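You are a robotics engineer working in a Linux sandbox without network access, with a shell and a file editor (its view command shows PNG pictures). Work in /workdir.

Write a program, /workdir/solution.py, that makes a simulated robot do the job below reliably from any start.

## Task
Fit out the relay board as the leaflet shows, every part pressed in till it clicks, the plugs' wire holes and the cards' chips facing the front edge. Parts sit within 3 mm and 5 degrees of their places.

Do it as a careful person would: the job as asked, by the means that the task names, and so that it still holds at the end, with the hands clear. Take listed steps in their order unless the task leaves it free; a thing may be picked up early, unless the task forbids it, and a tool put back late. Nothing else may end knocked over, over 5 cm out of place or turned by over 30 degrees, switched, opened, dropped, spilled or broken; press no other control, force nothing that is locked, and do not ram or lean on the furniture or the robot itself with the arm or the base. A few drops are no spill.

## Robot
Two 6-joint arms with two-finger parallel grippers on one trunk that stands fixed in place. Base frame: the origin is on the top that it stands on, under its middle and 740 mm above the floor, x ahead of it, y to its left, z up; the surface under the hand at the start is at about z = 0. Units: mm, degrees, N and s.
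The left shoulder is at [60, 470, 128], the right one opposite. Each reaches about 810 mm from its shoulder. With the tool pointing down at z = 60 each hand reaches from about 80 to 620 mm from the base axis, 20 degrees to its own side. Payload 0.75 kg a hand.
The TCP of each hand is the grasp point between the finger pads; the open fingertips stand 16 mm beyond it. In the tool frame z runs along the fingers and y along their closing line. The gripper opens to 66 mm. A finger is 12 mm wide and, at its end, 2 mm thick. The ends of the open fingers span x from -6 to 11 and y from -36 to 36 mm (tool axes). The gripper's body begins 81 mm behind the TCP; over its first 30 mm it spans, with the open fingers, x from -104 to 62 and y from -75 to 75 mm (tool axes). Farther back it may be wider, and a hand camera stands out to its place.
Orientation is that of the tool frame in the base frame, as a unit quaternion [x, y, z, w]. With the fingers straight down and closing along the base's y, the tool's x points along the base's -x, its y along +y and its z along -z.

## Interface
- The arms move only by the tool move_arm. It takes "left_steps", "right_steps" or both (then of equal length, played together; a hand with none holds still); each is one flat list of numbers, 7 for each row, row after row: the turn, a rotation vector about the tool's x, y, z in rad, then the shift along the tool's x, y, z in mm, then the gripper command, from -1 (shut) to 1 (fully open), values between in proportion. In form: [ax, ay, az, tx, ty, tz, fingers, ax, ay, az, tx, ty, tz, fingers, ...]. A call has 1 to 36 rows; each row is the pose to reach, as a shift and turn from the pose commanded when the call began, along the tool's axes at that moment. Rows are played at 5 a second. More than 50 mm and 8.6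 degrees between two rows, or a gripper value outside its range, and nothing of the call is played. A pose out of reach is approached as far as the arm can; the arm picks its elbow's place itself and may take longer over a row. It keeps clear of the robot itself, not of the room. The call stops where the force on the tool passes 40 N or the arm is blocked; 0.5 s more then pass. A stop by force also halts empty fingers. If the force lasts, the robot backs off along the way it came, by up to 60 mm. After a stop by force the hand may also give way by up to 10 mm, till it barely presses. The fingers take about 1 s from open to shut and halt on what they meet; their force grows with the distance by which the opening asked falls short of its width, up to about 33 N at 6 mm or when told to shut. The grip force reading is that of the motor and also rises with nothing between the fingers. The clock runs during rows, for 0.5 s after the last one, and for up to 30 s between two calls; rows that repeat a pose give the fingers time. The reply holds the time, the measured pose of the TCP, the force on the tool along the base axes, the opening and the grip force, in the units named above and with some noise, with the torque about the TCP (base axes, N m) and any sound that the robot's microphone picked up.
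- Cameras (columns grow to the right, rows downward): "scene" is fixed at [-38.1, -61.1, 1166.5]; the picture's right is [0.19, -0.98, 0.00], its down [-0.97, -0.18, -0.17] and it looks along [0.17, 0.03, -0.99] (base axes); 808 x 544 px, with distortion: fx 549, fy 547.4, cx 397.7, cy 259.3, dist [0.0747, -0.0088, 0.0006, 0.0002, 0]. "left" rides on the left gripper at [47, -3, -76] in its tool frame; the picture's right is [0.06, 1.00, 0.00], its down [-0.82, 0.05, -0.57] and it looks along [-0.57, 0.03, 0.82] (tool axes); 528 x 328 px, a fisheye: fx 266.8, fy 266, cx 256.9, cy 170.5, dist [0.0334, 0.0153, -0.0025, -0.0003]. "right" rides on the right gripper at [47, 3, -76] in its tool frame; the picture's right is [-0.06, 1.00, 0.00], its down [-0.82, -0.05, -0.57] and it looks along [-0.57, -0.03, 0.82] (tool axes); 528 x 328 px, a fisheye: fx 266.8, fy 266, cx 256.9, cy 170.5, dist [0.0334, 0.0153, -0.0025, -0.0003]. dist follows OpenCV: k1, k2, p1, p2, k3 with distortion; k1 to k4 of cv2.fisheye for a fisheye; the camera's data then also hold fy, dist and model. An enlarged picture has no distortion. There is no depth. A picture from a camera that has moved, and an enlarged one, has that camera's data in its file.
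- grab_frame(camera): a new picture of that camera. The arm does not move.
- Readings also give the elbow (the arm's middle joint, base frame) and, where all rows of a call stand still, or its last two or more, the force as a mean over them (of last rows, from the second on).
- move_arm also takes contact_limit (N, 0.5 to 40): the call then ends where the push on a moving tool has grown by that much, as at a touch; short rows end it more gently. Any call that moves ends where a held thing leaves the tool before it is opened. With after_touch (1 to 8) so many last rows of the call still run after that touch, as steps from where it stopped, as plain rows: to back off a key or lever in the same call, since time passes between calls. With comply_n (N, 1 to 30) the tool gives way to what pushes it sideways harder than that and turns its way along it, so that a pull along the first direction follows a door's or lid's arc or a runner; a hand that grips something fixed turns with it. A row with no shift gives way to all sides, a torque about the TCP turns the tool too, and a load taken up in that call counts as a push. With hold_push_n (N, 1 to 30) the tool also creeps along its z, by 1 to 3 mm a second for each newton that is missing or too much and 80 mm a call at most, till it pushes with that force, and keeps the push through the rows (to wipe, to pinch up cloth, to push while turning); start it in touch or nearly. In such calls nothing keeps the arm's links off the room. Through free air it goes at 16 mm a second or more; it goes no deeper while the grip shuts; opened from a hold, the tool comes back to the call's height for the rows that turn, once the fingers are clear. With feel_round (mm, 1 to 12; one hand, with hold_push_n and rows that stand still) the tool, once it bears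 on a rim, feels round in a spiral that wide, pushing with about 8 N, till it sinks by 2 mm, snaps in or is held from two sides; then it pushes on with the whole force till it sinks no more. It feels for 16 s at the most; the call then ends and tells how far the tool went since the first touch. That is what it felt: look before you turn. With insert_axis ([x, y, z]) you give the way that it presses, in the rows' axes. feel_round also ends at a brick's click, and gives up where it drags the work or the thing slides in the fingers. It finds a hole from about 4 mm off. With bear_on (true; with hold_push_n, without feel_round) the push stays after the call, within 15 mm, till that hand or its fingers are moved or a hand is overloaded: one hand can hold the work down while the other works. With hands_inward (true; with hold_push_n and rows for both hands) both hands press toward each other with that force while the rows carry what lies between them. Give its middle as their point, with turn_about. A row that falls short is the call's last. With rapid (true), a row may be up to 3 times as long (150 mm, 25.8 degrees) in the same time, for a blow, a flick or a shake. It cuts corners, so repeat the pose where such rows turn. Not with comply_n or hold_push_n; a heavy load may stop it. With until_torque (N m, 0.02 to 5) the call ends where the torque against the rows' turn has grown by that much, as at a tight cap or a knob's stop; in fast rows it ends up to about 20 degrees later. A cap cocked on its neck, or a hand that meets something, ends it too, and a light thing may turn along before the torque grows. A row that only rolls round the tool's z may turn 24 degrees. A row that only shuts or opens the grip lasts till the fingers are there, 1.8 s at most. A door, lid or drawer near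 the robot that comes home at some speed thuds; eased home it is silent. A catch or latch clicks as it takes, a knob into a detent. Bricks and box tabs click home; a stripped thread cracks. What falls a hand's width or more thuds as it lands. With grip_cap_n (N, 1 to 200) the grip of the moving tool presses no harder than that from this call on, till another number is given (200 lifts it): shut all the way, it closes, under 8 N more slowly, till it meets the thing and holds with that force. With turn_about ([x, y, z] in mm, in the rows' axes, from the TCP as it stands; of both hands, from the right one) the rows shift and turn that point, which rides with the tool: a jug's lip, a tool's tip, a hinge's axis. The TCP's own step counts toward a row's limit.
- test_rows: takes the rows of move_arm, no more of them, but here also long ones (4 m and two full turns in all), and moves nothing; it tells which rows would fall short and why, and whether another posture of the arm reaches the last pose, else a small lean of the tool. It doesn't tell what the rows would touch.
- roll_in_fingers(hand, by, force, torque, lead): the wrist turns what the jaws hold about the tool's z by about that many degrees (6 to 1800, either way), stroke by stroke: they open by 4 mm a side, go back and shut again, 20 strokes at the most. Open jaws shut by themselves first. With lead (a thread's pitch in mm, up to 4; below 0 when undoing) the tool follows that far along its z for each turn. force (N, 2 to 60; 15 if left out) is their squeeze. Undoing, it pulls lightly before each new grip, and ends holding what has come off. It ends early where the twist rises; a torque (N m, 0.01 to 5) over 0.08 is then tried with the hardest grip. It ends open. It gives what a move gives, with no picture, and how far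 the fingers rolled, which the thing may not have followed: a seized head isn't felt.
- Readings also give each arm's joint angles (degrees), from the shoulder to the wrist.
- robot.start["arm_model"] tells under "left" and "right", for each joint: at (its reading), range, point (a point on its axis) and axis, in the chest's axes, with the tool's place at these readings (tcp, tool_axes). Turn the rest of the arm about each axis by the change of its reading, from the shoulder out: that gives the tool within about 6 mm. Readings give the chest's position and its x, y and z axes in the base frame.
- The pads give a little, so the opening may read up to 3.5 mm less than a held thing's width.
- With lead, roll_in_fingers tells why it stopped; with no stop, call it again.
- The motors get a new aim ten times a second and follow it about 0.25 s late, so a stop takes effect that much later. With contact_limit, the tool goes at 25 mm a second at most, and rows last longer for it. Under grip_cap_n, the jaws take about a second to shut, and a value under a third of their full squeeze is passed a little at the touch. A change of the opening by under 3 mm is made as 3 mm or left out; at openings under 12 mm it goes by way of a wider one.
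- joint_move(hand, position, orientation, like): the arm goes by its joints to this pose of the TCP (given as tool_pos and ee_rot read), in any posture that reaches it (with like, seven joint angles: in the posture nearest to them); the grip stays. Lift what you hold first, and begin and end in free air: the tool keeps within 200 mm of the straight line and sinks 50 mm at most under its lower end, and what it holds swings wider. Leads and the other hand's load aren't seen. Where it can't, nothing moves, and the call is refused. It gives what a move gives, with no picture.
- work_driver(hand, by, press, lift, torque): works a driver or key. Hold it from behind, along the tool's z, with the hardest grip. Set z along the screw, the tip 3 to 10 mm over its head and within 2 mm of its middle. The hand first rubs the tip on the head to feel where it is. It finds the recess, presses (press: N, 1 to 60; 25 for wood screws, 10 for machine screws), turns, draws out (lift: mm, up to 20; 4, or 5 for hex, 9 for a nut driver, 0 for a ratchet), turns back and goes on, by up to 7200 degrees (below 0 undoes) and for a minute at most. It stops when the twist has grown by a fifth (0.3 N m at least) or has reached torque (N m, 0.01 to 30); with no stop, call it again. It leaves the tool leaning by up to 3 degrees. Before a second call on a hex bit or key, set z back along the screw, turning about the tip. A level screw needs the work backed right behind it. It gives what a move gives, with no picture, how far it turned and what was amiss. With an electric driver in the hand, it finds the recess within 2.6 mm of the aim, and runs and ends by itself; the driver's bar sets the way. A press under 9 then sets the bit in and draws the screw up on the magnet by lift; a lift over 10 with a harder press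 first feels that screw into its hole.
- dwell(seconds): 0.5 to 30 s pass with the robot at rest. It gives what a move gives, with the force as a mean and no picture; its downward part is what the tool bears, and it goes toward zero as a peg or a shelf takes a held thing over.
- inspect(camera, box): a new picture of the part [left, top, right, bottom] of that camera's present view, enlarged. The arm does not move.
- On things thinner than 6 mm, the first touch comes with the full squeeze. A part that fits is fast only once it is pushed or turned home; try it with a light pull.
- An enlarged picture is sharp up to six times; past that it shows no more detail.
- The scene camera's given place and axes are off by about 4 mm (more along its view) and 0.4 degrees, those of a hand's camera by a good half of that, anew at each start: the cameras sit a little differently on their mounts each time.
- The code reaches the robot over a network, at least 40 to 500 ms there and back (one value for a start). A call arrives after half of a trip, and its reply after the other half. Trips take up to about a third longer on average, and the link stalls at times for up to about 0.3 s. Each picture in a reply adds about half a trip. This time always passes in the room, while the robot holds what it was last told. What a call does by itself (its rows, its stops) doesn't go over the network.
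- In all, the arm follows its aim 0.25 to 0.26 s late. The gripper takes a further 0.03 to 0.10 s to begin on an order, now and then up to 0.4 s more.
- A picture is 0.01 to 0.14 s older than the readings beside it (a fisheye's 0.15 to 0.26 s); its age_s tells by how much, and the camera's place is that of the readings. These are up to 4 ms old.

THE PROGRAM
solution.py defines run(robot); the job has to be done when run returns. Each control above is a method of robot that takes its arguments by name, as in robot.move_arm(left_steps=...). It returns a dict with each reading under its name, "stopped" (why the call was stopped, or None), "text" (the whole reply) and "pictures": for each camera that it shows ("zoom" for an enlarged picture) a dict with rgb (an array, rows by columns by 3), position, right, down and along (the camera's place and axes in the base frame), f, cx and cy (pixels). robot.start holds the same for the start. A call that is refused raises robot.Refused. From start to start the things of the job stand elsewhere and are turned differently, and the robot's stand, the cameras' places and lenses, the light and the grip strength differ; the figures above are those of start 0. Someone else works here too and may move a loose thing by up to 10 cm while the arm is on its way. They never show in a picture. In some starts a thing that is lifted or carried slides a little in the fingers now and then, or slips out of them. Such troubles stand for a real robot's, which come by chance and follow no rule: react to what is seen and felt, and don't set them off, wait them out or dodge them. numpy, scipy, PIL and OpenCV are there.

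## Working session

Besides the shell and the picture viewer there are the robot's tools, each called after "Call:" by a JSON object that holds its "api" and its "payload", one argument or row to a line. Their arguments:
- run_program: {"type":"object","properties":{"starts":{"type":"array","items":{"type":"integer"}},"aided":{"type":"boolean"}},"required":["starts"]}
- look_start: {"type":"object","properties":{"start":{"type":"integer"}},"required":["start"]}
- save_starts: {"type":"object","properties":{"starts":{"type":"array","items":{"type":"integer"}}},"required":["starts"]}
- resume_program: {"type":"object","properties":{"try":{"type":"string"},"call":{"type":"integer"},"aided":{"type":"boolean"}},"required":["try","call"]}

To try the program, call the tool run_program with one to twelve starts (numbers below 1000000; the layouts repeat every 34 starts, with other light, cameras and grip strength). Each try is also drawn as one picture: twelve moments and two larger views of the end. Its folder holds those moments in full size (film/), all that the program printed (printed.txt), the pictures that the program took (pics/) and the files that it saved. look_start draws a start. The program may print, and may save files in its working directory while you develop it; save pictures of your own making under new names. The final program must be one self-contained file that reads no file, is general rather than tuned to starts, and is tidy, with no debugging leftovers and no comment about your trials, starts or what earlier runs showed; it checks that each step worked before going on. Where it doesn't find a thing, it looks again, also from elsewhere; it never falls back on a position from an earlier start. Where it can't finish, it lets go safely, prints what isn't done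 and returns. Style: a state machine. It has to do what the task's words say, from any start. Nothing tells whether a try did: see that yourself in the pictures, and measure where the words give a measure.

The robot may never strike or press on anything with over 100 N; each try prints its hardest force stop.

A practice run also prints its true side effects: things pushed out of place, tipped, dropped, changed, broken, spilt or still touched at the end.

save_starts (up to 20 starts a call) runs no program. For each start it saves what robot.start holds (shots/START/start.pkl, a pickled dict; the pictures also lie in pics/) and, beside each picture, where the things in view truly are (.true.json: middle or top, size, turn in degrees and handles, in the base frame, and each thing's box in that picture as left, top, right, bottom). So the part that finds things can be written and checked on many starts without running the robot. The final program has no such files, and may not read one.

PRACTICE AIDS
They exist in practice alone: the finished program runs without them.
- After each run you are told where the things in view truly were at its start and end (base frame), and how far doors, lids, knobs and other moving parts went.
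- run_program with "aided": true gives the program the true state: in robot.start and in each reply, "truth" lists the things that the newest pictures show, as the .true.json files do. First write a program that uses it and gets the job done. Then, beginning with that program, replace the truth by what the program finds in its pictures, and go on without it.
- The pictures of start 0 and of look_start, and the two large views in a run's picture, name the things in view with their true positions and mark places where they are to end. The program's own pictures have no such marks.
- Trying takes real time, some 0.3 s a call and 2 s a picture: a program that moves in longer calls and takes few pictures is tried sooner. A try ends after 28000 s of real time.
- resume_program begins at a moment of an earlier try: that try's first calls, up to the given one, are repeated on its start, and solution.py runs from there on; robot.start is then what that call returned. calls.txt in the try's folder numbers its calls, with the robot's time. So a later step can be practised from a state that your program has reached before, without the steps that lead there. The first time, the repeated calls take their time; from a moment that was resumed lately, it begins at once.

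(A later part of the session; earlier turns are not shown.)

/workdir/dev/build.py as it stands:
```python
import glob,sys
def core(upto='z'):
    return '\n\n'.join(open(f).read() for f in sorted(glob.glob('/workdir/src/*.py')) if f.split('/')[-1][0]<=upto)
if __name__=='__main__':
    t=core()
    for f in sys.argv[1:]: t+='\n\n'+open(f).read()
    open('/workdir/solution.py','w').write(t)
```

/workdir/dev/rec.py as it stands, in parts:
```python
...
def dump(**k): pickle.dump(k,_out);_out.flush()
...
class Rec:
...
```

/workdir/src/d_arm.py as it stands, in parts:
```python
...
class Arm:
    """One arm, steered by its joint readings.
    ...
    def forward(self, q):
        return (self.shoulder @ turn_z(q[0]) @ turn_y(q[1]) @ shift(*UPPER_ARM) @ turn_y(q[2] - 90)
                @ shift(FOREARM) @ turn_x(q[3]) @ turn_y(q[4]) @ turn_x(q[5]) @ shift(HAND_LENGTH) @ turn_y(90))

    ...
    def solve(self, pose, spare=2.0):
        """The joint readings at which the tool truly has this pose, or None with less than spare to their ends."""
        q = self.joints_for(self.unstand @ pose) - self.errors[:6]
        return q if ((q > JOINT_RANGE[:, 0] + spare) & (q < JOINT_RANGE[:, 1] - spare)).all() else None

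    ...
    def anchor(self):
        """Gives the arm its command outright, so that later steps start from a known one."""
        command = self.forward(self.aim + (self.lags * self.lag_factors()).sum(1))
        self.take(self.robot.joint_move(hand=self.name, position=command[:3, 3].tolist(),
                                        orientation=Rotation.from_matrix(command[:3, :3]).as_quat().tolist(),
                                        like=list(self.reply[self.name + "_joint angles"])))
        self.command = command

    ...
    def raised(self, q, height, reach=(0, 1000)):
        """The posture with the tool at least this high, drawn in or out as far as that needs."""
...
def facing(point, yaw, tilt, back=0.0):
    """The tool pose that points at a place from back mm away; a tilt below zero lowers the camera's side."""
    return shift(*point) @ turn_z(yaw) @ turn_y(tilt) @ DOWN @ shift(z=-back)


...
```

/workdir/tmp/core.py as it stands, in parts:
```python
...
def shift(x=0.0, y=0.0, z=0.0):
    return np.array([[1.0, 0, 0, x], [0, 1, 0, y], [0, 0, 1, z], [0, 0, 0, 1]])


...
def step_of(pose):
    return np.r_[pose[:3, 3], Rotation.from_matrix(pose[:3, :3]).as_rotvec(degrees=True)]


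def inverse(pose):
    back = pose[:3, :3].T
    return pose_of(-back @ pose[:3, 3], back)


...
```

```bash
cd /workdir/runs; cat > ../dev/lg.sh <<'E'
#!/bin/bash
sed 's/np.float64//g; s/np\.True_/T/g; s/np\.False_/F/g; s/  */ /g; s/\[ /[/g' /workdir/runs/$1/log.txt
E
chmod +x ../dev/lg.sh; ../dev/lg.sh 010_start5 | awk '/STATE choose/{f=1} f' | grep -v "STATE" | cut -c1-330 | head -40; for d in 010_*; do echo $d; ../dev/lg.sh $d | grep -E "MOUNTED|STOPPED|REFUSED|missing" | cut -c1-150 | tr '\n' ';'; echo; done
```

```text
[169 296] PLAN X1 three-way plug right True 0.0 [123.22 -271.37 12.5 ] [227.26 15.37 25.5 ] tilt [0, 0] 22.56
[172 304] pre [(T, 479, (0.94), (0.95)), (T, 478, (0.92), (0.95)), (F, 372, (0.59), (0.82))] [0.19 0.37 0. ]
[174 310] at grasp [0.24 0.93 -1.26] 5.2
[175 311] width 0.0 22.56 25.8
[175 311] STOPPED the fingers did not meet the part
[183 323] read [93.34 -217.53 11. ] 1.00 [('three-way plug', 549, (0.92), (0.92)), ('three-way plug', 433, (0.92), (0.79))]
[183 323] found three-way plug [88.82 -217.22 12.5 ] [0. 0. 1.] 124.65904293934689
[183 323] PLAN X1 three-way plug right True 0.0 [88.82 -217.22 12.5 ] [227.26 15.37 25.5 ] tilt [0, 0] 22.56
[186 327] pre [(T, 468, (0.84), (0.95)), (T, 468, (0.83), (0.95)), (F, 355, (0.46), (0.81))] [0.11 -0.32 0. ]
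[188 333] at grasp [-0.71 -0.11 -0.58] 4.3
[189 335] width 21.7 22.56 33.4
[191 337] hold three-way plug 0.97 [-0.11 -0.02 0.72] [0. -0.12 -0.13]
[193 341] hold three-way plug 0.95 [0.06 0.01 -0.26] [-0.08 -0.36 -0.05]
[194 341] hover [-0.03 -1.08 57.44 0.63 -0.81 0.24]
[195 344] hover [0.36 -0.32 23.47 -0.59 0.06 0.24]
[196 346] press rim [0.36 1.56 7.69 0.45 0.42 -0.25] [-0.1, 1.2, 7.1] 21.7
[197 354] TEXT the right tool went since the first touch: [-0.1, -1.3, -1.2] | stopped in row 10 (right hand): it sank and bears again, or is held from two sides; the commanded pose is now the measured one
[197 354] press 3 [0.3 0.12 6.65 0.79 0.31 -0.24] [-2.2, -7.1, -1.5] 21.7
[198 366] TEXT the right tool went since the first touch: [-0.5, -0.6, -6.0] | heard: snap | stopped in row 10 (right hand): it sank and bears again, or is held from two sides; the commanded pose is now the measured one
[198 366] press 3 [0.51 0.5 0.59 1.38 -0.85 -0.89] [3.7, 7.8, 4.1] 21.7
[198 366] MOUNTED X1 True
[201 370] before anchor [-0.02 -0.9 -0.9 -0.22 0.61 0.12] [0.09 -1. -1. 0.02 1. -0.04]
[202 371] after anchor [-0.01 -0.82 -0.81 -0.22 0.08 0.01]
[205 372] PLAN X2 five-way plug right True 0.0 [279.38 -523.65 12.5 ] [227.19 -39.63 25.5 ] tilt [0, 0] 37.800000000000004
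[208 377] pre [(T, 765, (0.93), (0.95)), (T, 765, (0.93), (0.95)), (F, 600, (0.58), (0.82))] [0.08 0.03 0. ]
[210 383] at grasp [-0.64 0.04 0.29] 4.3
[211 385] width 37.0 37.800000000000004 33.1
[213 387] hold five-way plug 1.00 [-0.45 -0.02 1.35] [-0.21 1.98 -0.14]
[215 392] hold five-way plug 1.00 [0.06 0.02 -0.25] [0.05 0.37 -0.01]
[216 392] hover [-1.24 -0.65 55.09 -0.02 0.44 0.5 ]
[217 395] hover [0.11 0.73 23.02 -0.05 0.19 0.05]
[218 397] press rim [0.09 0.81 7.12 0.19 -0.25 -0. ] [1.0, 0.5, 7.3] 37.0
[219 405] TEXT the right tool went since the first touch: [0.0, -1.2, -7.3] | heard: snap | stopped in row 10 (right hand): it sank and bears again, or is held from two sides; the commanded pose is now the measured one
[219 405] press 3 [0.37 0.36 -0.16 1.21 -0.92 0.52] [-1.2, -1.5, 2.2] 37.0
[219 405] MOUNTED X2 True
[222 409] before anchor [0.08 -1.02 -0.36 0.11 -0.06 -0.13] [1. -1. -1. 1. 1. -1.]
[223 410] after anchor [0.09 -0.98 -0.3 0.03 0.05 -0.11]
[225 411] PLAN X3 two-way plug right True 0.0 [154.39 -219.32 12.5 ] [227.12 -94.63 25.5 ] tilt [0, 0] 14.94
[227 414] pre [(T, 343, (1.0), (0.96)), (T, 343, (0.99), (0.96)), (F, 260, (0.61), (0.82))] [-0.21 0.13 0. ]
[229 420] at grasp [0.7 -0.73 -0.94] 4.5
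010_start0
[178 339] missing [];[227 455] MOUNTED Q1 True;[266 532] MOUNTED Q2 True;[289 577] MOUNTED DC-DC True;
010_start1
[211 350] missing ['heat sink'];[287 456] missing ['heat sink'];[292 467] STOPPED the fingers did not meet the part;[327 513] STOPPED stopped in row 5 (left hand): the force on the tool passed its limit at 46 N (the readings are from after the stop); the commanded p;[366 598] MOUNTED K2 True;[391 681] MOUNTED K3 True;[430 758] MOUNTED K1 True;[466 823] MOUNTED K4 True;
010_start10
[163 295] missing [];[170 313] STOPPED the fingers did not meet the part;[208 439] MOUNTED X1 True;[248 516] MOUNTED X2 True;[310 644] MOUNTED X3 True;[332 692] MOUNTED X4 True;
010_start17
[165 344] missing [];[178 374] MOUNTED K2 True;[218 453] MOUNTED K3 True;[233 476] STOPPED no clear way;[236 481] STOPPED no clear way;[239 484] STOPPED no clear way;[242 488] STOPPED no clear way;[245 491] STOPPED no clear way;[248 495] STOPPED no clear way;[251 498] STOPPED no clear way;[254 502] STOPPED no clear way;[257 505] STOPPED no clear way;[260 509] STOPPED no clear way;[263 512] STOPPED no clear way;[266 516] STOPPED no clear way;[268 519] STOPPED no clear way;[271 522] STOPPED no clear way;[273 526] STOPPED no clear way;[276 528] STOPPED no clear way;[278 532] STOPPED no clear way;[281 535] STOPPED no clear way;[284 538] STOPPED no clear way;[286 542] STOPPED no clear way;[289 545] STOPPED no clear way;[292 548] STOPPED no clear way;[294 552] STOPPED no clear way;[297 555] STOPPED no clear way;[300 559] STOPPED no clear way;[303 562] STOPPED no clear way;
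010_start23
[172 343] missing [];[189 403] MOUNTED X1 True;[224 480] MOUNTED X2 True;[260 557] MOUNTED X3 True;[261 558] STOPPED stopped in row 2 (right hand): the force on the tool passed its limit at 40 N (the readings are from after the stop); the commanded ;[276 597] MOUNTED X4 True;
010_start3
[216 410] missing [];[225 420] STOPPED the fingers did not meet the part;
010_start4
[172 324] missing [];[203 388] MOUNTED CONTROL True;[223 419] MOUNTED NETWORK True;[239 444] STOPPED no clear way;[277 518] MOUNTED F1 True;[313 585] MOUNTED F4 True;
010_start5
[169 296] missing [];[175 311] STOPPED the fingers did not meet the part;[198 366] MOUNTED X1 True;[219 405] MOUNTED X2 True;[238 441] MOUNTED X3 True;[275 513] MOUNTED X4 True;
```

```bash
cd /workdir/runs; for d in 010_*; do ../dev/lg.sh $d | grep -E "\] press|first touch|MOUNTED|stopped in" | sed -E 's/the (right|left) tool went since the first touch: //; s/; the commanded pose is now the measured one//; s/stopped in row [0-9]+ \((left|right) hand\): //; s/it sank and bears again, or is held from two sides/SANK/; s/TEXT //; s/^\[[0-9]+ ([0-9]+)\]/\1/' | awk '{printf "%s ; ", $0} /MOUNTED/{print ""}' | cut -c1-620; done
```

```text
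433 press rim [-0.22 0.53 20.36 0.11 0.03 -0.28] [1.9, 0.1, 5.7] 29.2 ; 452 [0.0, 0.9, -0.2] ; 452 press 3 [0.29 1.47 -0.42 -1.4 0.42 -0.69] [3.9, -14.5, 6.8] 29.2 ; 455 press 3 [0.47 1.03 -2.77 -2.25 -0.34 -0.63] [-6.5, -1.0, 30.6] 29.2 ; 455 MOUNTED Q1 True ; 
525 press rim [-0.14 -0.62 22.58 -0.2 -0.13 -0.31] [0.5, -1.2, 13.3] 29.2 ; 532 [0.5, -2.9, -24.2] | heard: snap | SANK ; 532 press 3 [0.6 -3.67 -1.87 -0.71 -0.29 -0.49] [-2.1, 2.3, 0.3] 29.2 ; 532 MOUNTED Q2 True ; 
568 press rim [-0.74 0.33 2.95 0.01 -0.09 0.29] [5.4, 10.5, 1.2] 49.7 ; 577 [-0.2, -0.7, -2.4] | heard: snap | SANK ; 577 press 3 [-1.39 -0.56 0.19 -2.42 1.55 0.1 ] [-1.6, -2.5, -1.4] 49.7 ; 577 MOUNTED DC-DC True ; 
513 the force on the tool passed its limit at 46 N (the readings are from after the stop) ; 513 STOPPED the force on the tool passed its limit at 46 N (the readings are from after the stop) ; 586 press rim [0.23 0.04 6.65 -0.08 0.15 -0.05] [1.4, -2.2, 3.8] 26.8 ; 598 [-0.3, 0.0, -1.2] | heard: snap | SANK ; 598 press 3 [-0.45 -1.12 0.3 0.04 0.37 0.05] [2.5, -5.0, 2.9] 26.8 ; 598 MOUNTED K2 True ; 
671 press rim [-1.21 -1.04 6.02 -0.29 0.21 -0.11] [0.8, -1.9, 4.1] 26.8 ; 681 [-0.5, 0.7, -1.5] | heard: snap | SANK ; 681 press 3 [-0.87 -1.85 0.02 -2.16 -1.49 -0.05] [4.4, -7.9, 3.1] 26.8 ; 681 MOUNTED K3 True ; 
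740 press rim [-0.06 -0.96 5.58 -0.04 0.17 0.04] [1.4, -1.7, 3.0] 26.8 ; 758 [0.0, 1.1, -1.3] | heard: snap | SANK ; 758 press 3 [0.18 -1.24 0.47 -2.27 0.41 -1.29] [-3.2, 5.1, -4.2] 26.8 ; 758 MOUNTED K1 True ; 
817 press rim [-0.78 -0.63 7.8 -0.13 -0.02 0.12] [4.2, -8.3, 2.3] 20.0 ; 823 [-0.4, 0.5, -5.7] | heard: snap | SANK ; 823 press 3 [-1.79 -1.97 0.11 -1.37 -0.27 -0.74] [-2.4, 3.8, -1.3] 20.4 ; 823 MOUNTED K4 True ; 
377 press rim [-1.06 2.69 10.55 0.44 -0.12 0.05] [0.4, 3.4, 3.7] 16.9 ; 394 [-2.7, -5.0, -0.3] ; 394 press 3 [-3.54 -1.38 8.42 1.91 -0.48 -0.08] [-3.7, -13.9, 8.2] 16.9 ; 411 [-0.2, -3.2, -0.2] ; 411 press 3 [-3.71 -4.46 8.13 2.42 -0.39 0.54] [4.2, 16.7, 12.2] 16.9 ; 428 [0.6, 5.3, 0.0] ; 428 press 5 [-2.88 0.79 8.45 1.76 -0.55 -1.63] [-1.4, -10.8, 10.6] 16.9 ; 439 [4.6, 1.3, -8.4] | heard: snap | SANK ; 439 press 3 [1.48 1.42 0.15 0.91 -0.34 -0.99] [-1.4, -4.1, 0.5] 16.9 ; 439 MOUNTED X1 True ; 
508 press rim [1.5 -0.07 5.64 0.12 0.06 -0.27] [-4.7, -12.3, 3.3] 37.0 ; 516 [-0.3, 0.4, -5.6] | heard: snap | SANK ; 516 press 3 [1.48 0.54 -0.47 -0.08 -0.17 0.63] [4.0, 13.2, 7.3] 37.0 ; 516 MOUNTED X2 True ; 
639 press rim [2.27 0.5 6.42 -0.27 -0.04 0.41] [0.7, -2.8, 6.2] 14.1 ; 644 [-0.5, 0.3, -6.0] | heard: snap | SANK ; 644 press 3 [1.7 -0.22 -0.05 -1.41 -0.15 0.47] [-1.6, 6.5, -1.1] 14.1 ; 644 MOUNTED X3 True ; 
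681 press rim [-1.39 1.3 6.4 0.4 -0.56 0.04] [-0.8, 1.2, 5.6] 29.4 ; 689 [0.4, -0.7, -5.8] | SANK ; 689 press 3 [-0.77 0.4 0.07 0.74 -0.83 -0.1 ] [-0.4, 0.6, 0.5] 29.4 ; 692 press 3 [-0.22 1.27 -1.33 1.39 -1.34 0.16] [-6.9, -11.7, 29.8] 29.4 ; 692 MOUNTED X4 True ; 
368 press rim [0.73 -0.58 6.78 0.11 -0.13 0.09] [0.6, 0.6, 6.7] 27.0 ; 374 [-1.2, 1.4, -6.5] | heard: snap | SANK ; 374 press 3 [-0.36 0.72 0.07 -0.24 -0.22 -0.05] [-2.4, 1.4, -0.2] 27.0 ; 374 MOUNTED K2 True ; 
447 press rim [0.06 0.15 7.15 0.13 0.3 0.16] [0.7, -1.4, 2.4] 27.0 ; 453 [-0.6, 0.8, -5.5] | heard: snap | SANK ; 453 press 3 [-0.12 0.55 0.11 -0.24 -0.14 0.13] [-1.5, 3.1, 0.2] 27.0 ; 453 MOUNTED K3 True ; 
375 press rim [0.2 0.9 8.13 0.36 0.3 -0.2 ] [0.9, 1.1, 7.5] 16.8 ; 392 [-0.5, -4.0, -4.0] ; 392 press 3 [0.89 -2.15 4.41 2.34 -1.66 -0.28] [6.7, 16.2, 9.8] 16.8 ; 403 [0.1, 2.2, -4.3] | heard: snap | SANK ; 403 press 3 [0.74 0.71 0.15 3.65 -1.39 -0.15] [-1.5, -3.1, 0.1] 16.8 ; 403 MOUNTED X1 True ; 
471 press rim [0.65 0.28 6.06 0.24 -0.22 0.03] [1.0, 4.3, 6.3] 36.9 ; 480 [-0.2, -0.9, -6.4] | heard: snap | SANK ; 480 press 3 [0.8 0.73 -0.74 2.08 -0.9 0.17] [2.0, 6.6, 2.8] 36.9 ; 480 MOUNTED X2 True ; 
545 press rim [-1.19 1.01 6.42 -0.06 -0.26 0.13] [1.3, 2.6, 8.8] 14.1 ; 554 [0.2, -0.8, -5.1] | SANK ; 554 press 3 [-0.96 0.23 1.3 0.51 -0.59 0.18] [1.4, 5.2, 0.1] 14.1 ; 557 press 3 [-0.43 1.07 -0.96 1.53 -1.15 0.5 ] [-5.0, -9.1, 29.6] 14.1 ; 557 MOUNTED X3 True ; 
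558 the force on the tool passed its limit at 40 N (the readings are from after the stop) ; 558 STOPPED the force on the tool passed its limit at 40 N (the readings are from after the stop) ; 588 press rim [0.86 0.31 6.88 -0.17 -0.21 -0.12] [0.3, 0.6, 5.0] 16.8 ; 597 [-0.1, -0.2, -6.3] | heard: snap | SANK ; 597 press 3 [0.73 0.81 -0.56 0.57 -0.6 -0.59] [-1.1, -2.8, 2.2] 16.8 ; 597 MOUNTED X4 True ; 
386 press rim [-0.55 0.07 7. -0.1 -0.01 0.44] [1.9, 2.2, 4.4] 46.7 ; 388 [0.1, -0.1, -0.9] | heard: snap | SANK ; 388 press 3 [0.68 0.51 0.47 0.35 -0.47 0.3 ] [-4.1, -4.1, -4.7] 46.7 ; 388 MOUNTED CONTROL True ; 
416 press rim [-0.54 0.82 6.99 0.21 -0.12 -0.19] [1.1, 1.2, 4.7] 46.7 ; 419 [0.0, -0.1, -1.0] | heard: snap | SANK ; 419 press 3 [0.52 0.43 0.67 0.21 -0.35 -0.09] [-1.4, 0.0, -0.2] 46.7 ; 419 MOUNTED NETWORK True ; 
512 press rim [-0.73 0.55 7.15 -0.07 0.29 -0.11] [-1.1, 0.7, 8.0] 14.9 ; 518 [-0.2, 0.1, -7.4] | heard: snap | SANK ; 518 press 3 [-0.63 0.19 -0.38 -0.42 0.17 -0.32] [-1.0, 0.9, 2.6] 14.9 ; 518 MOUNTED F1 True ; 
581 press rim [-0.05 0.25 8.13 0.21 -0.08 -0.34] [-0.5, 0.3, 6.1] 14.9 ; 585 [0.0, 0.0, -7.2] | heard: snap | SANK ; 585 press 3 [-0.03 0.27 -0. 0.01 -0.2 -0.67] [0.5, -2.4, 3.6] 14.9 ; 585 MOUNTED F4 True ; 
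346 press rim [0.36 1.56 7.69 0.45 0.42 -0.25] [-0.1, 1.2, 7.1] 21.7 ; 354 [-0.1, -1.3, -1.2] | SANK ; 354 press 3 [0.3 0.12 6.65 0.79 0.31 -0.24] [-2.2, -7.1, -1.5] 21.7 ; 366 [-0.5, -0.6, -6.0] | heard: snap | SANK ; 366 press 3 [0.51 0.5 0.59 1.38 -0.85 -0.89] [3.7, 7.8, 4.1] 21.7 ; 366 MOUNTED X1 True ; 
397 press rim [0.09 0.81 7.12 0.19 -0.25 -0. ] [1.0, 0.5, 7.3] 37.0 ; 405 [0.0, -1.2, -7.3] | heard: snap | SANK ; 405 press 3 [0.37 0.36 -0.16 1.21 -0.92 0.52] [-1.2, -1.5, 2.2] 37.0 ; 405 MOUNTED X2 True ; 
432 press rim [0.54 -0.27 7.23 0.22 0.25 -0.17] [0.6, 1.0, 5.6] 14.1 ; 441 [-0.3, -0.5, -6.5] | heard: snap | SANK ; 441 press 3 [0.54 0.22 0.03 1.49 -0.54 -0.35] [-1.5, -0.9, 4.2] 14.1 ; 441 MOUNTED X3 True ; 
503 press rim [-0.36 -0.04 6.66 0.1 -0.44 0.23] [-0.3, 1.1, 5.1] 29.3 ; 513 [0.1, -0.4, -6.3] | heard: snap | SANK ; 513 press 3 [0.2 0.4 -0.58 0.82 -1.24 -0.28] [-0.2, -1.7, 3.8] 29.3 ; 513 MOUNTED X4 True ; 
```

```bash
cd /workdir/runs; ../dev/lg.sh 010_start3 | awk '/STATE take_stock/{f=1} f' | grep -v "found" | cut -c1-200 | tail -42
```

```text
[205 387] read [494.32 244.14 12. ] 1.00 [('heat sink', 1318, (0.97), (0.88)), ('heat sink', 1318, (0.97), (0.88))]
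[208 392] read [75.56 336.32 11. ] 0.00 []
[212 402] read [75.56 336.32 11. ] 0.80 [('heat sink', 995, (0.59), (0.81)), ('heat sink', 977, (0.59), (0.81))]
[213 409] TEXT left hand out of reach, approached as far as the arm can: row 29 (row 29: the arm would meet the robot's body; short by 1.0 mm and 7.0 degrees)
[216 410] read [78.14 335.27 12. ] 1.00 [('heat sink', 1389, (0.83), (0.93)), ('heat sink', 1389, (0.83), (0.93))]
[216 410] missing []
[216 410] STATE choose
[216 410] PLAN Q1 heat sink left False 4.3 [493.57 245.42 12. ] [437. 280.37 12. ] tilt [8, 8] 30.0
[216 410] STATE approach
[217 413] TEXT left hand out of reach, approached as far as the arm can: row 1 (row 1: the arm would meet the robot's body; short by 30.0 mm and 7.0 degrees)
[219 413] pre [(T, 1095, (0.61), (0.88)), (F, 1077, (0.56), (0.92)), (T, 1077, (0.56), (0.92))] [-10.04 1.26 0. ]
[219 413] STATE choose
[219 413] PLAN Q1 heat sink left False 3.8 [483.53 246.68 12. ] [425.87 224.04 12. ] tilt [8, 8] 30.0
[219 413] STATE approach
[220 416] TEXT left hand out of reach, approached as far as the arm can: row 1 (row 1: the arm would meet the robot's body; short by 6.0 mm and 1.0 degrees)
[222 416] pre [(T, 1092, (0.67), (0.9)), (F, 1070, (0.6), (0.91)), (T, 1070, (0.6), (0.91))] [0.02 -0.28 0. ]
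[222 416] STATE grasp
[223 417] TEXT left hand out of reach, approached as far as the arm can: row 1 (row 1: the arm would meet the robot's body; short by 12.0 mm and 1.0 degrees)
[224 418] TEXT left hand out of reach, approached as far as the arm can: row 1 (row 1: the arm would meet the robot's body; short by 13.0 mm and 1.0 degrees)
[224 418] at grasp [431.59 -87.04 -75.94] 3.4
[225 420] width 0.0 30.0 24.3
[225 420] STOPPED the fingers did not meet the part
[225 420] STATE recover
[227 426] STATE search
[228 429] TEXT left hand out of reach, approached as far as the arm can: row 10 (row 10: joint 6 at its end (1 is at the shoulder); short by 3.0 mm and 7.0 degrees)
[230 430] TEXT left hand out of reach, approached as far as the arm can: row 1 (row 1: joint 6 at its end (1 is at the shoulder); short by 10.0 mm and 6.0 degrees)
[236 437] TEXT left hand out of reach, approached as far as the arm can: row 3 (row 3: joint 5 at its end (1 is at the shoulder); short by 22.0 mm and 0.0 degrees)
[239 441] TEXT left hand out of reach, approached as far as the arm can: row 11 (row 11: joint 6 at its end (1 is at the shoulder); short by 18.0 mm and 7.0 degrees)
[241 441] STATE choose
[241 441] PLAN Q1 heat sink left False 5.9 [76.47 336.51 12. ] [100. 200. 0.] tilt [51, 39] 30.0
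[241 441] STATE approach
[242 448] TEXT left hand out of reach, approached as far as the arm can: row 27 (row 27: joint 1 at its end (1 is at the shoulder); short by 11.0 mm and 7.0 degrees)
[243 449] TEXT left hand out of reach, approached as far as the arm can: row 1 (row 1: joint 1 at its end (1 is at the shoulder); short by 9.0 mm and 5.0 degrees)
[245 449] pre [(T, 0, (0.0), (0.0))] [0. 0. 0.]
[246 455] TEXT left hand out of reach, approached as far as the arm can: row 26 (row 26: the arm would meet the robot's body; short by 2.0 mm and 7.0 degrees)
[249 457] read [76.47 336.51 12. ] 0.00 []
[250 459] TEXT left hand out of reach, approached as far as the arm can: row 1 (row 1: the arm would meet the robot's body; short by 6.0 mm and 1.0 degrees)
[252 459] read [76.47 336.51 12. ] 0.00 []
[253 460] TEXT left hand out of reach, approached as far as the arm can: row 1 (row 1: the arm would meet the robot's body; short by 5.0 mm and 1.0 degrees)
[255 460] read [76.47 336.51 12. ] 0.00 []
[255 460] STATE search
[256 462] TEXT left hand out of reach, approached as far as the arm can: row 1 (row 1: the arm would meet the robot's body; short by 24.0 mm and 6.0 degrees)
```

```bash
cd /workdir/runs; ../dev/lg.sh 010_start1 | awk '/STATE take_stock/{f=1} f' | grep -v "found" | grep -v " 1.00 \[" | cut -c1-200 | head -60
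```

```text
[57 99] STATE take_stock
[86 141] read [327.84 -272.25 11. ] 0.88 [('control card', 595, (0.89), (0.72)), ('control card', 475, (0.89), (0.66))]
[100 159] read [136.06 -321.96 11. ] 0.89 [('five-way plug', 1103, (0.53), (0.98)), ('five-way plug', 1062, (0.63), (0.92))]
[107 179] read [186.23 212.23 11. ] 0.99 [('blue relay', 1301, (0.97), (0.99)), ('blue relay', 1274, (0.86), (0.97))]
[110 184] read [189.81 208.27 10.75] 0.96 [('blue relay', 1285, (0.95), (0.96)), ('blue relay', 1285, (0.95), (0.96))]
[143 241] read [252.86 486.45 11. ] 0.86 [('blue relay', 1275, (0.78), (0.98)), ('blue relay', 1255, (0.74), (0.99))]
[151 252] read [404.18 292.28 11. ] 0.55 [('yellow fuse', 615, (0.86), (1.0)), ('yellow fuse', 612, (0.83), (0.99))]
[154 258] read [405.46 293.18 6.55] 0.99 [('yellow fuse', 580, (0.87), (0.99)), ('yellow fuse', 580, (0.87), (0.99))]
[160 270] read [7.03 280.97 11. ] 0.52 [('pink fuse', 508, (0.87), (0.93)), ('pink fuse', 507, (0.96), (0.94))]
[163 274] read [6.98 281.62 6.55] 0.91 [('pink fuse', 472, (0.9), (0.87)), ('pink fuse', 472, (0.9), (0.87))]
[169 287] read [492.67 363.29 11. ] 0.69 [('green fuse', 620, (0.96), (0.98)), ('green fuse', 609, (0.93), (0.98))]
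[171 291] read [493.58 363.82 6.55] 0.84 [('green fuse', 559, (0.76), (0.97)), ('green fuse', 558, (0.73), (0.97))]
[173 294] read [493.67 362.96 6.55] 0.77 [('green fuse', 632, (0.85), (0.99)), ('green fuse', 632, (0.85), (0.99))]
[176 296] read [493.67 362.96 6.55] 0.86 [('green fuse', 602, (0.99), (0.99)), ('green fuse', 602, (0.99), (0.99))]
[181 310] read [126.15 365.54 11. ] 0.79 [('red fuse', 553, (0.94), (0.98)), ('red fuse', 537, (0.91), (0.99))]
[182 317] TEXT left hand out of reach, approached as far as the arm can: row 29 (row 29: the arm would meet the robot's body; short by 3.0 mm and 9.0 degrees)
[187 324] read [300.84 370.97 11. ] 0.00 []
[190 328] read [300.84 370.97 11. ] 0.00 []
[193 330] read [300.84 370.97 11. ] 0.00 []
[196 335] read [545.5 574.49 11. ] 0.00 []
[199 338] read [545.5 574.49 11. ] 0.00 []
[202 340] read [545.5 574.49 11. ] 0.00 []
[205 346] read [550. 431.41 11. ] 0.00 []
[208 348] read [550. 431.41 11. ] 0.00 []
[211 350] read [550. 431.41 11. ] 0.00 []
[211 350] missing ['heat sink']
[211 350] STATE take_stock
[263 426] read [298.51 372.11 11. ] 0.22 [('heat sink', 836, (0.19), (0.78)), ('heat sink', 836, (0.19), (0.78))]
[266 431] read [293.71 371.13 17. ] 0.50 [('heat sink', 1456, (0.92), (0.99)), ('heat sink', 1456, (0.92), (0.99))]
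[272 443] read [544.04 621.75 11. ] 0.00 []
[275 446] read [544.04 621.75 11. ] 0.00 []
[278 448] read [544.04 621.75 11. ] 0.00 []
[281 452] read [513.73 574.46 11. ] 0.00 []
[284 454] read [513.73 574.46 11. ] 0.00 []
[287 456] read [513.73 574.46 11. ] 0.00 []
[287 456] missing ['heat sink']
[287 456] STATE choose
[287 456] PLAN K2 orange relay left True 0.0 [334.78 292.97 17.05] [324.68 64.67 25.5 ] tilt [0, 0] 28.1
[287 456] STATE approach
[289 460] pre [(T, 1190, (0.74), (0.98)), (F, 1000, (0.67), (0.8)), (F, 1000, (0.67), (0.8))] [0.47 -0.09 0. ]
[289 460] STATE grasp
[291 465] at grasp [-11.46 -120.61 8.41] 8.5
[292 467] width 0.0 28.1 25.7
[292 467] STOPPED the fingers did not meet the part
[292 467] STATE recover
[294 471] STATE search
[303 482] read [337.34 294.85 11. ] 0.51 [('orange relay', 1264, (0.36), (0.89)), ('orange relay', 1264, (0.36), (0.89))]
[306 487] read [333.28 293.9 17.05] 0.00 [('orange relay', 71, (0.34), (0.48)), ('orange relay', 67, (0.35), (0.61))]
[309 489] read [333.28 293.9 17.05] 0.35 [('orange relay', 73, (0.38), (0.59)), ('orange relay', 73, (0.38), (0.59))]
[312 491] read [333.28 293.9 17.05] 0.00 []
[315 494] read [333.28 293.9 17.05] 0.00 []
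[318 496] read [333.28 293.9 17.05] 0.00 []
[321 498] read [333.28 293.9 17.05] 0.00 []
[321 498] STATE choose
[321 498] PLAN K2 orange relay left False 6.7 [260.15 281.7 10.75] [100. 180. 0.] tilt [36, 54] 28.1
[321 498] STATE approach
[325 508] pre [(T, 1261, (0.71), (1.0)), (T, 1260, (0.71), (1.0)), (F, 1255, (0.68), (1.0))] [1.04 0.69 0. ]
[325 508] STATE grasp
[327 513] TEXT stopped in row 5 (left hand): the force on the tool passed its limit at 46 N (the readings are from after the stop); the commanded pose is now the measured one
[327 513] STOPPED stopped in row 5 (left hand): the force on the tool passed its limit at 46 N (the readings are from after the stop); the commanded pose is now the measured one
```

```bash
cd /workdir/runs; ../dev/lg.sh 010_start17 | awk '/MOUNTED K3/{f=1} f' | cut -c1-200 | head -22;  ../dev/lg.sh 010_start4 | grep -B8 -A6 "no clear way" | cut -c1-200; grep -h "out of reach" 0{09,10}*/log.txt | wc -l; grep -l "out of reach" 0{09,10}*/log.txt
cat > ../dev/probe.py <<'E'
def run(robot):
    robot=Rec(robot);arm=Arm(robot,'left');arm.anchor();out=[]
    for az in (-80,-30):
      for z in (5,60,130):
        for rel in range(-180,180,45):
          for tilt in (-52,-24,0,24,38):
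            if az==-30 and (z!=5 or tilt not in (0,24,-24)):continue
            P=[facing((60+r*math.cos(math.radians(az)),470+r*math.sin(math.radians(az)),z),az+rel,tilt)@shift(z=-16) for r in np.arange(290,85,-7)]
            Q=[arm.solve(p,1) for p in P];Q=list(itertools.takewhile(lambda q:q is not None,itertools.dropwhile(lambda q:q is None,Q)))
            if not Q:continue
            top=arm.raised(Q[0],300)
            if top is None:top=Q[0]
            path=[arm.aim+(top-arm.aim)*k/5 for k in range(1,6)]+Q
            rows=[float(v) for q in path for s in [step_of(inverse(arm.command)@arm.forward(q))] for v in (*np.radians(s[3:]),*s[:3],-0.3)]
            try:t=robot.test_rows(left_steps=rows)['text']
            except robot.Refused as e:t='REFUSED '+str(e)
            out.append((az,z,rel,tilt,np.array(path),t))
    pickle.dump(out,open('probe.pkl','wb'));print(len(out))
E
cd ../dev; python build.py rec.py probe.py
```

```text
[218 453] MOUNTED K3 True
[221 457] before anchor [0.08 -0.85 -0.72 0.06 0.27 0.14] [0.15 -1. -1. 0.06 1. -0.07]
[222 458] after anchor [0.1 -0.82 -0.69 0.06 0.21 0.16]
[224 460] STATE choose
[224 460] PLAN CONTROL control card left False 16.5 [279.06 -135.15 4.66] [80. 160. 0.] tilt [51, 45] 47.8
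[224 460] STATE approach
[226 465] pre [(T, 1224, (1.0), (0.89)), (T, 1153, (0.44), (0.89)), (F, 1003, (0.44), (0.81))] [0.22 -0.23 0. ]
[226 465] STATE grasp
[228 471] at grasp [0.03 0.36 -0.87] 3.4
[229 473] width 47.0 47.8 27.8
[233 476] hold control card 0.99 [0.18 0.06 -1.09] [0.16 0.04 -0.26]
[233 476] STATE set_down
[233 476] STOPPED no clear way
[233 476] STATE recover
[236 481] hold control card 1.00 [-0. -0.01 0.02] [0. 0. 0.01]
[236 481] STATE set_down
[236 481] STOPPED no clear way
[236 481] STATE recover
[239 484] hold control card 1.00 [0.01 -0. -0.01] [0.01 0.01 0.01]
[239 484] STATE set_down
[239 484] STOPPED no clear way
[239 484] STATE recover
[229 425] PLAN F1 pink fuse left False 3.0 [80.85 118.43 6.55] [70.22 111.48 6.55] tilt [0, 0] 16.1
[229 425] STATE approach
[233 434] pre [(T, 547, (1.0), (0.98)), (T, 547, (1.0), (0.98)), (F, 538, (0.95), (0.98))] [-0.26 0.25 0. ]
[233 434] STATE grasp
[235 440] at grasp [1.1 -0.74 0.2 ] 8.0
[236 442] width 14.9 16.1 32.7
[239 444] hold pink fuse 1.00 [-0.08 0.11 -0.98] [0.17 0.25 -0.02]
[239 444] STATE set_down
[239 444] STOPPED no clear way
[239 444] STATE recover
[242 448] hold pink fuse 1.00 [0. -0.01 -0.02] [-0.08 0.02 0.07]
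[242 448] STATE set_down
[244 454] hold pink fuse 1.00 [0.03 0.02 0.04] [0.07 0.24 -0.09]
[246 459] set [-0.5 0.12 -0.32 0.49 -0.2 0.13] 9.7
[249 463] STATE choose
16
010_start1/log.txt
010_start3/log.txt
```

Call:
{"api": "run_program", "payload": {
  "starts": [0],
  "aided": true
}}

```text
start 0: the program ran to its end; ended at 30 s after 126 calls; force stops 0; side effects: none; picture: runs/011_start0/film.png
truly, at the start (base frame, mm): blue relay middle [114.0, 207.0, 17.0], turned -119.0 degrees; orange relay middle [151.0, 316.0, 11.0], turned 10.0 degrees; orange relay middle [259.0, 277.0, 17.0], turned -115.0 degrees; blue relay middle [338.0, 493.0, 17.0], turned -83.0 degrees; pink fuse middle [231.0, 337.0, 7.0], turned 93.0 degrees; green fuse middle [341.0, 260.0, 7.0], turned -127.0 degrees; red fuse middle [66.0, 265.0, 7.0], turned -147.0 degrees; yellow fuse middle [378.0, 450.0, 7.0], turned -65.0 degrees; three-way terminal plug middle [238.0, -156.0, 9.0], turned -134.0 degrees; five-way terminal plug middle [70.0, -305.0, 13.0], turned -129.0 degrees; two-way terminal plug middle [193.0, -173.0, 13.0], turned -86.0 degrees; four-way terminal plug middle [101.0, -214.0, 9.0], turned -161.0 degrees; green control card middle [247.0, -227.0, 23.0], turned -95.0 degrees; blue network card middle [359.0, -199.0, 23.0], turned -112.0 degrees; silver converter middle [84.0, -134.0, 10.0], turned -176.0 degrees; heat sink middle [435.0, 399.0, 12.0], turned -33.0 degrees
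truly, at the end (base frame, mm): blue relay middle [114.0, 207.0, 17.0], turned -119.0 degrees; orange relay middle [151.0, 316.0, 11.0], turned 10.0 degrees; orange relay middle [259.0, 277.0, 17.0], turned -115.0 degrees; blue relay middle [338.0, 493.0, 17.0], turned -83.0 degrees; pink fuse middle [231.0, 337.0, 7.0], turned 93.0 degrees; green fuse middle [341.0, 260.0, 7.0], turned -127.0 degrees; red fuse middle [66.0, 265.0, 7.0], turned -147.0 degrees; yellow fuse middle [378.0, 450.0, 7.0], turned -65.0 degrees; three-way terminal plug middle [238.0, -156.0, 9.0], turned -134.0 degrees; five-way terminal plug middle [70.0, -305.0, 13.0], turned -129.0 degrees; two-way terminal plug middle [193.0, -173.0, 13.0], turned -86.0 degrees; four-way terminal plug middle [101.0, -214.0, 9.0], turned -161.0 degrees; green control card middle [247.0, -227.0, 23.0], turned -95.0 degrees; blue network card middle [359.0, -199.0, 23.0], turned -112.0 degrees; silver converter middle [84.0, -134.0, 10.0], turned -176.0 degrees; heat sink middle [435.0, 399.0, 12.0], turned -33.0 degrees
125
```

```bash
cd /workdir; ls; wc -l src/*; ls dev; ls runs | tail -30
```

```text
dev
pics
runs
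shots
solution.py
src
start0
tmp
   90 src/a_geometry.py
  179 src/b_pictures.py
  117 src/c_board.py
  261 src/d_arm.py
  306 src/e_parts.py
  159 src/f_room.py
  137 src/g_plan.py
  445 src/h_job.py
 1694 total
ba.py
base0.py
build.py
camlib.py
ed.py
exp.py
kin.py
lg.sh
lib.py
mont.py
probe.py
rec.py
sock.py
t1.py
t2.py
t3.py
t4.py
t5.py
t6.py
t7.py
t8.py
t9.py
u1.py
u10.py
u11.py
u12.py
u13.py
u2.py
u3.py
u4.py
u5.py
u6.py
u7.py
u8.py
u9.py
v1.py
v2.py
w1.py
w10.py
w11.py
w12.py
w13.py
w14.py
w15.py
w16.py
w17.py
w18.py
w19.py
w2.py
w3.py
w4.py
w5.py
w6.py
w7.py
w8.py
w9.py
x1.py
y1.py
y2.py
y3.py
y4.py
006_start8
007_start0
007_start1
007_start35
007_start69
007_start7
007_start8
008_start0
008_start12
008_start13
008_start18
008_start2
008_start22
008_start26
008_start29
008_start3
008_start31
008_start4
008_start8
009_start0
009_start5
010_start0
010_start1
010_start10
010_start17
010_start23
010_start3
010_start4
010_start5
011_start0
```

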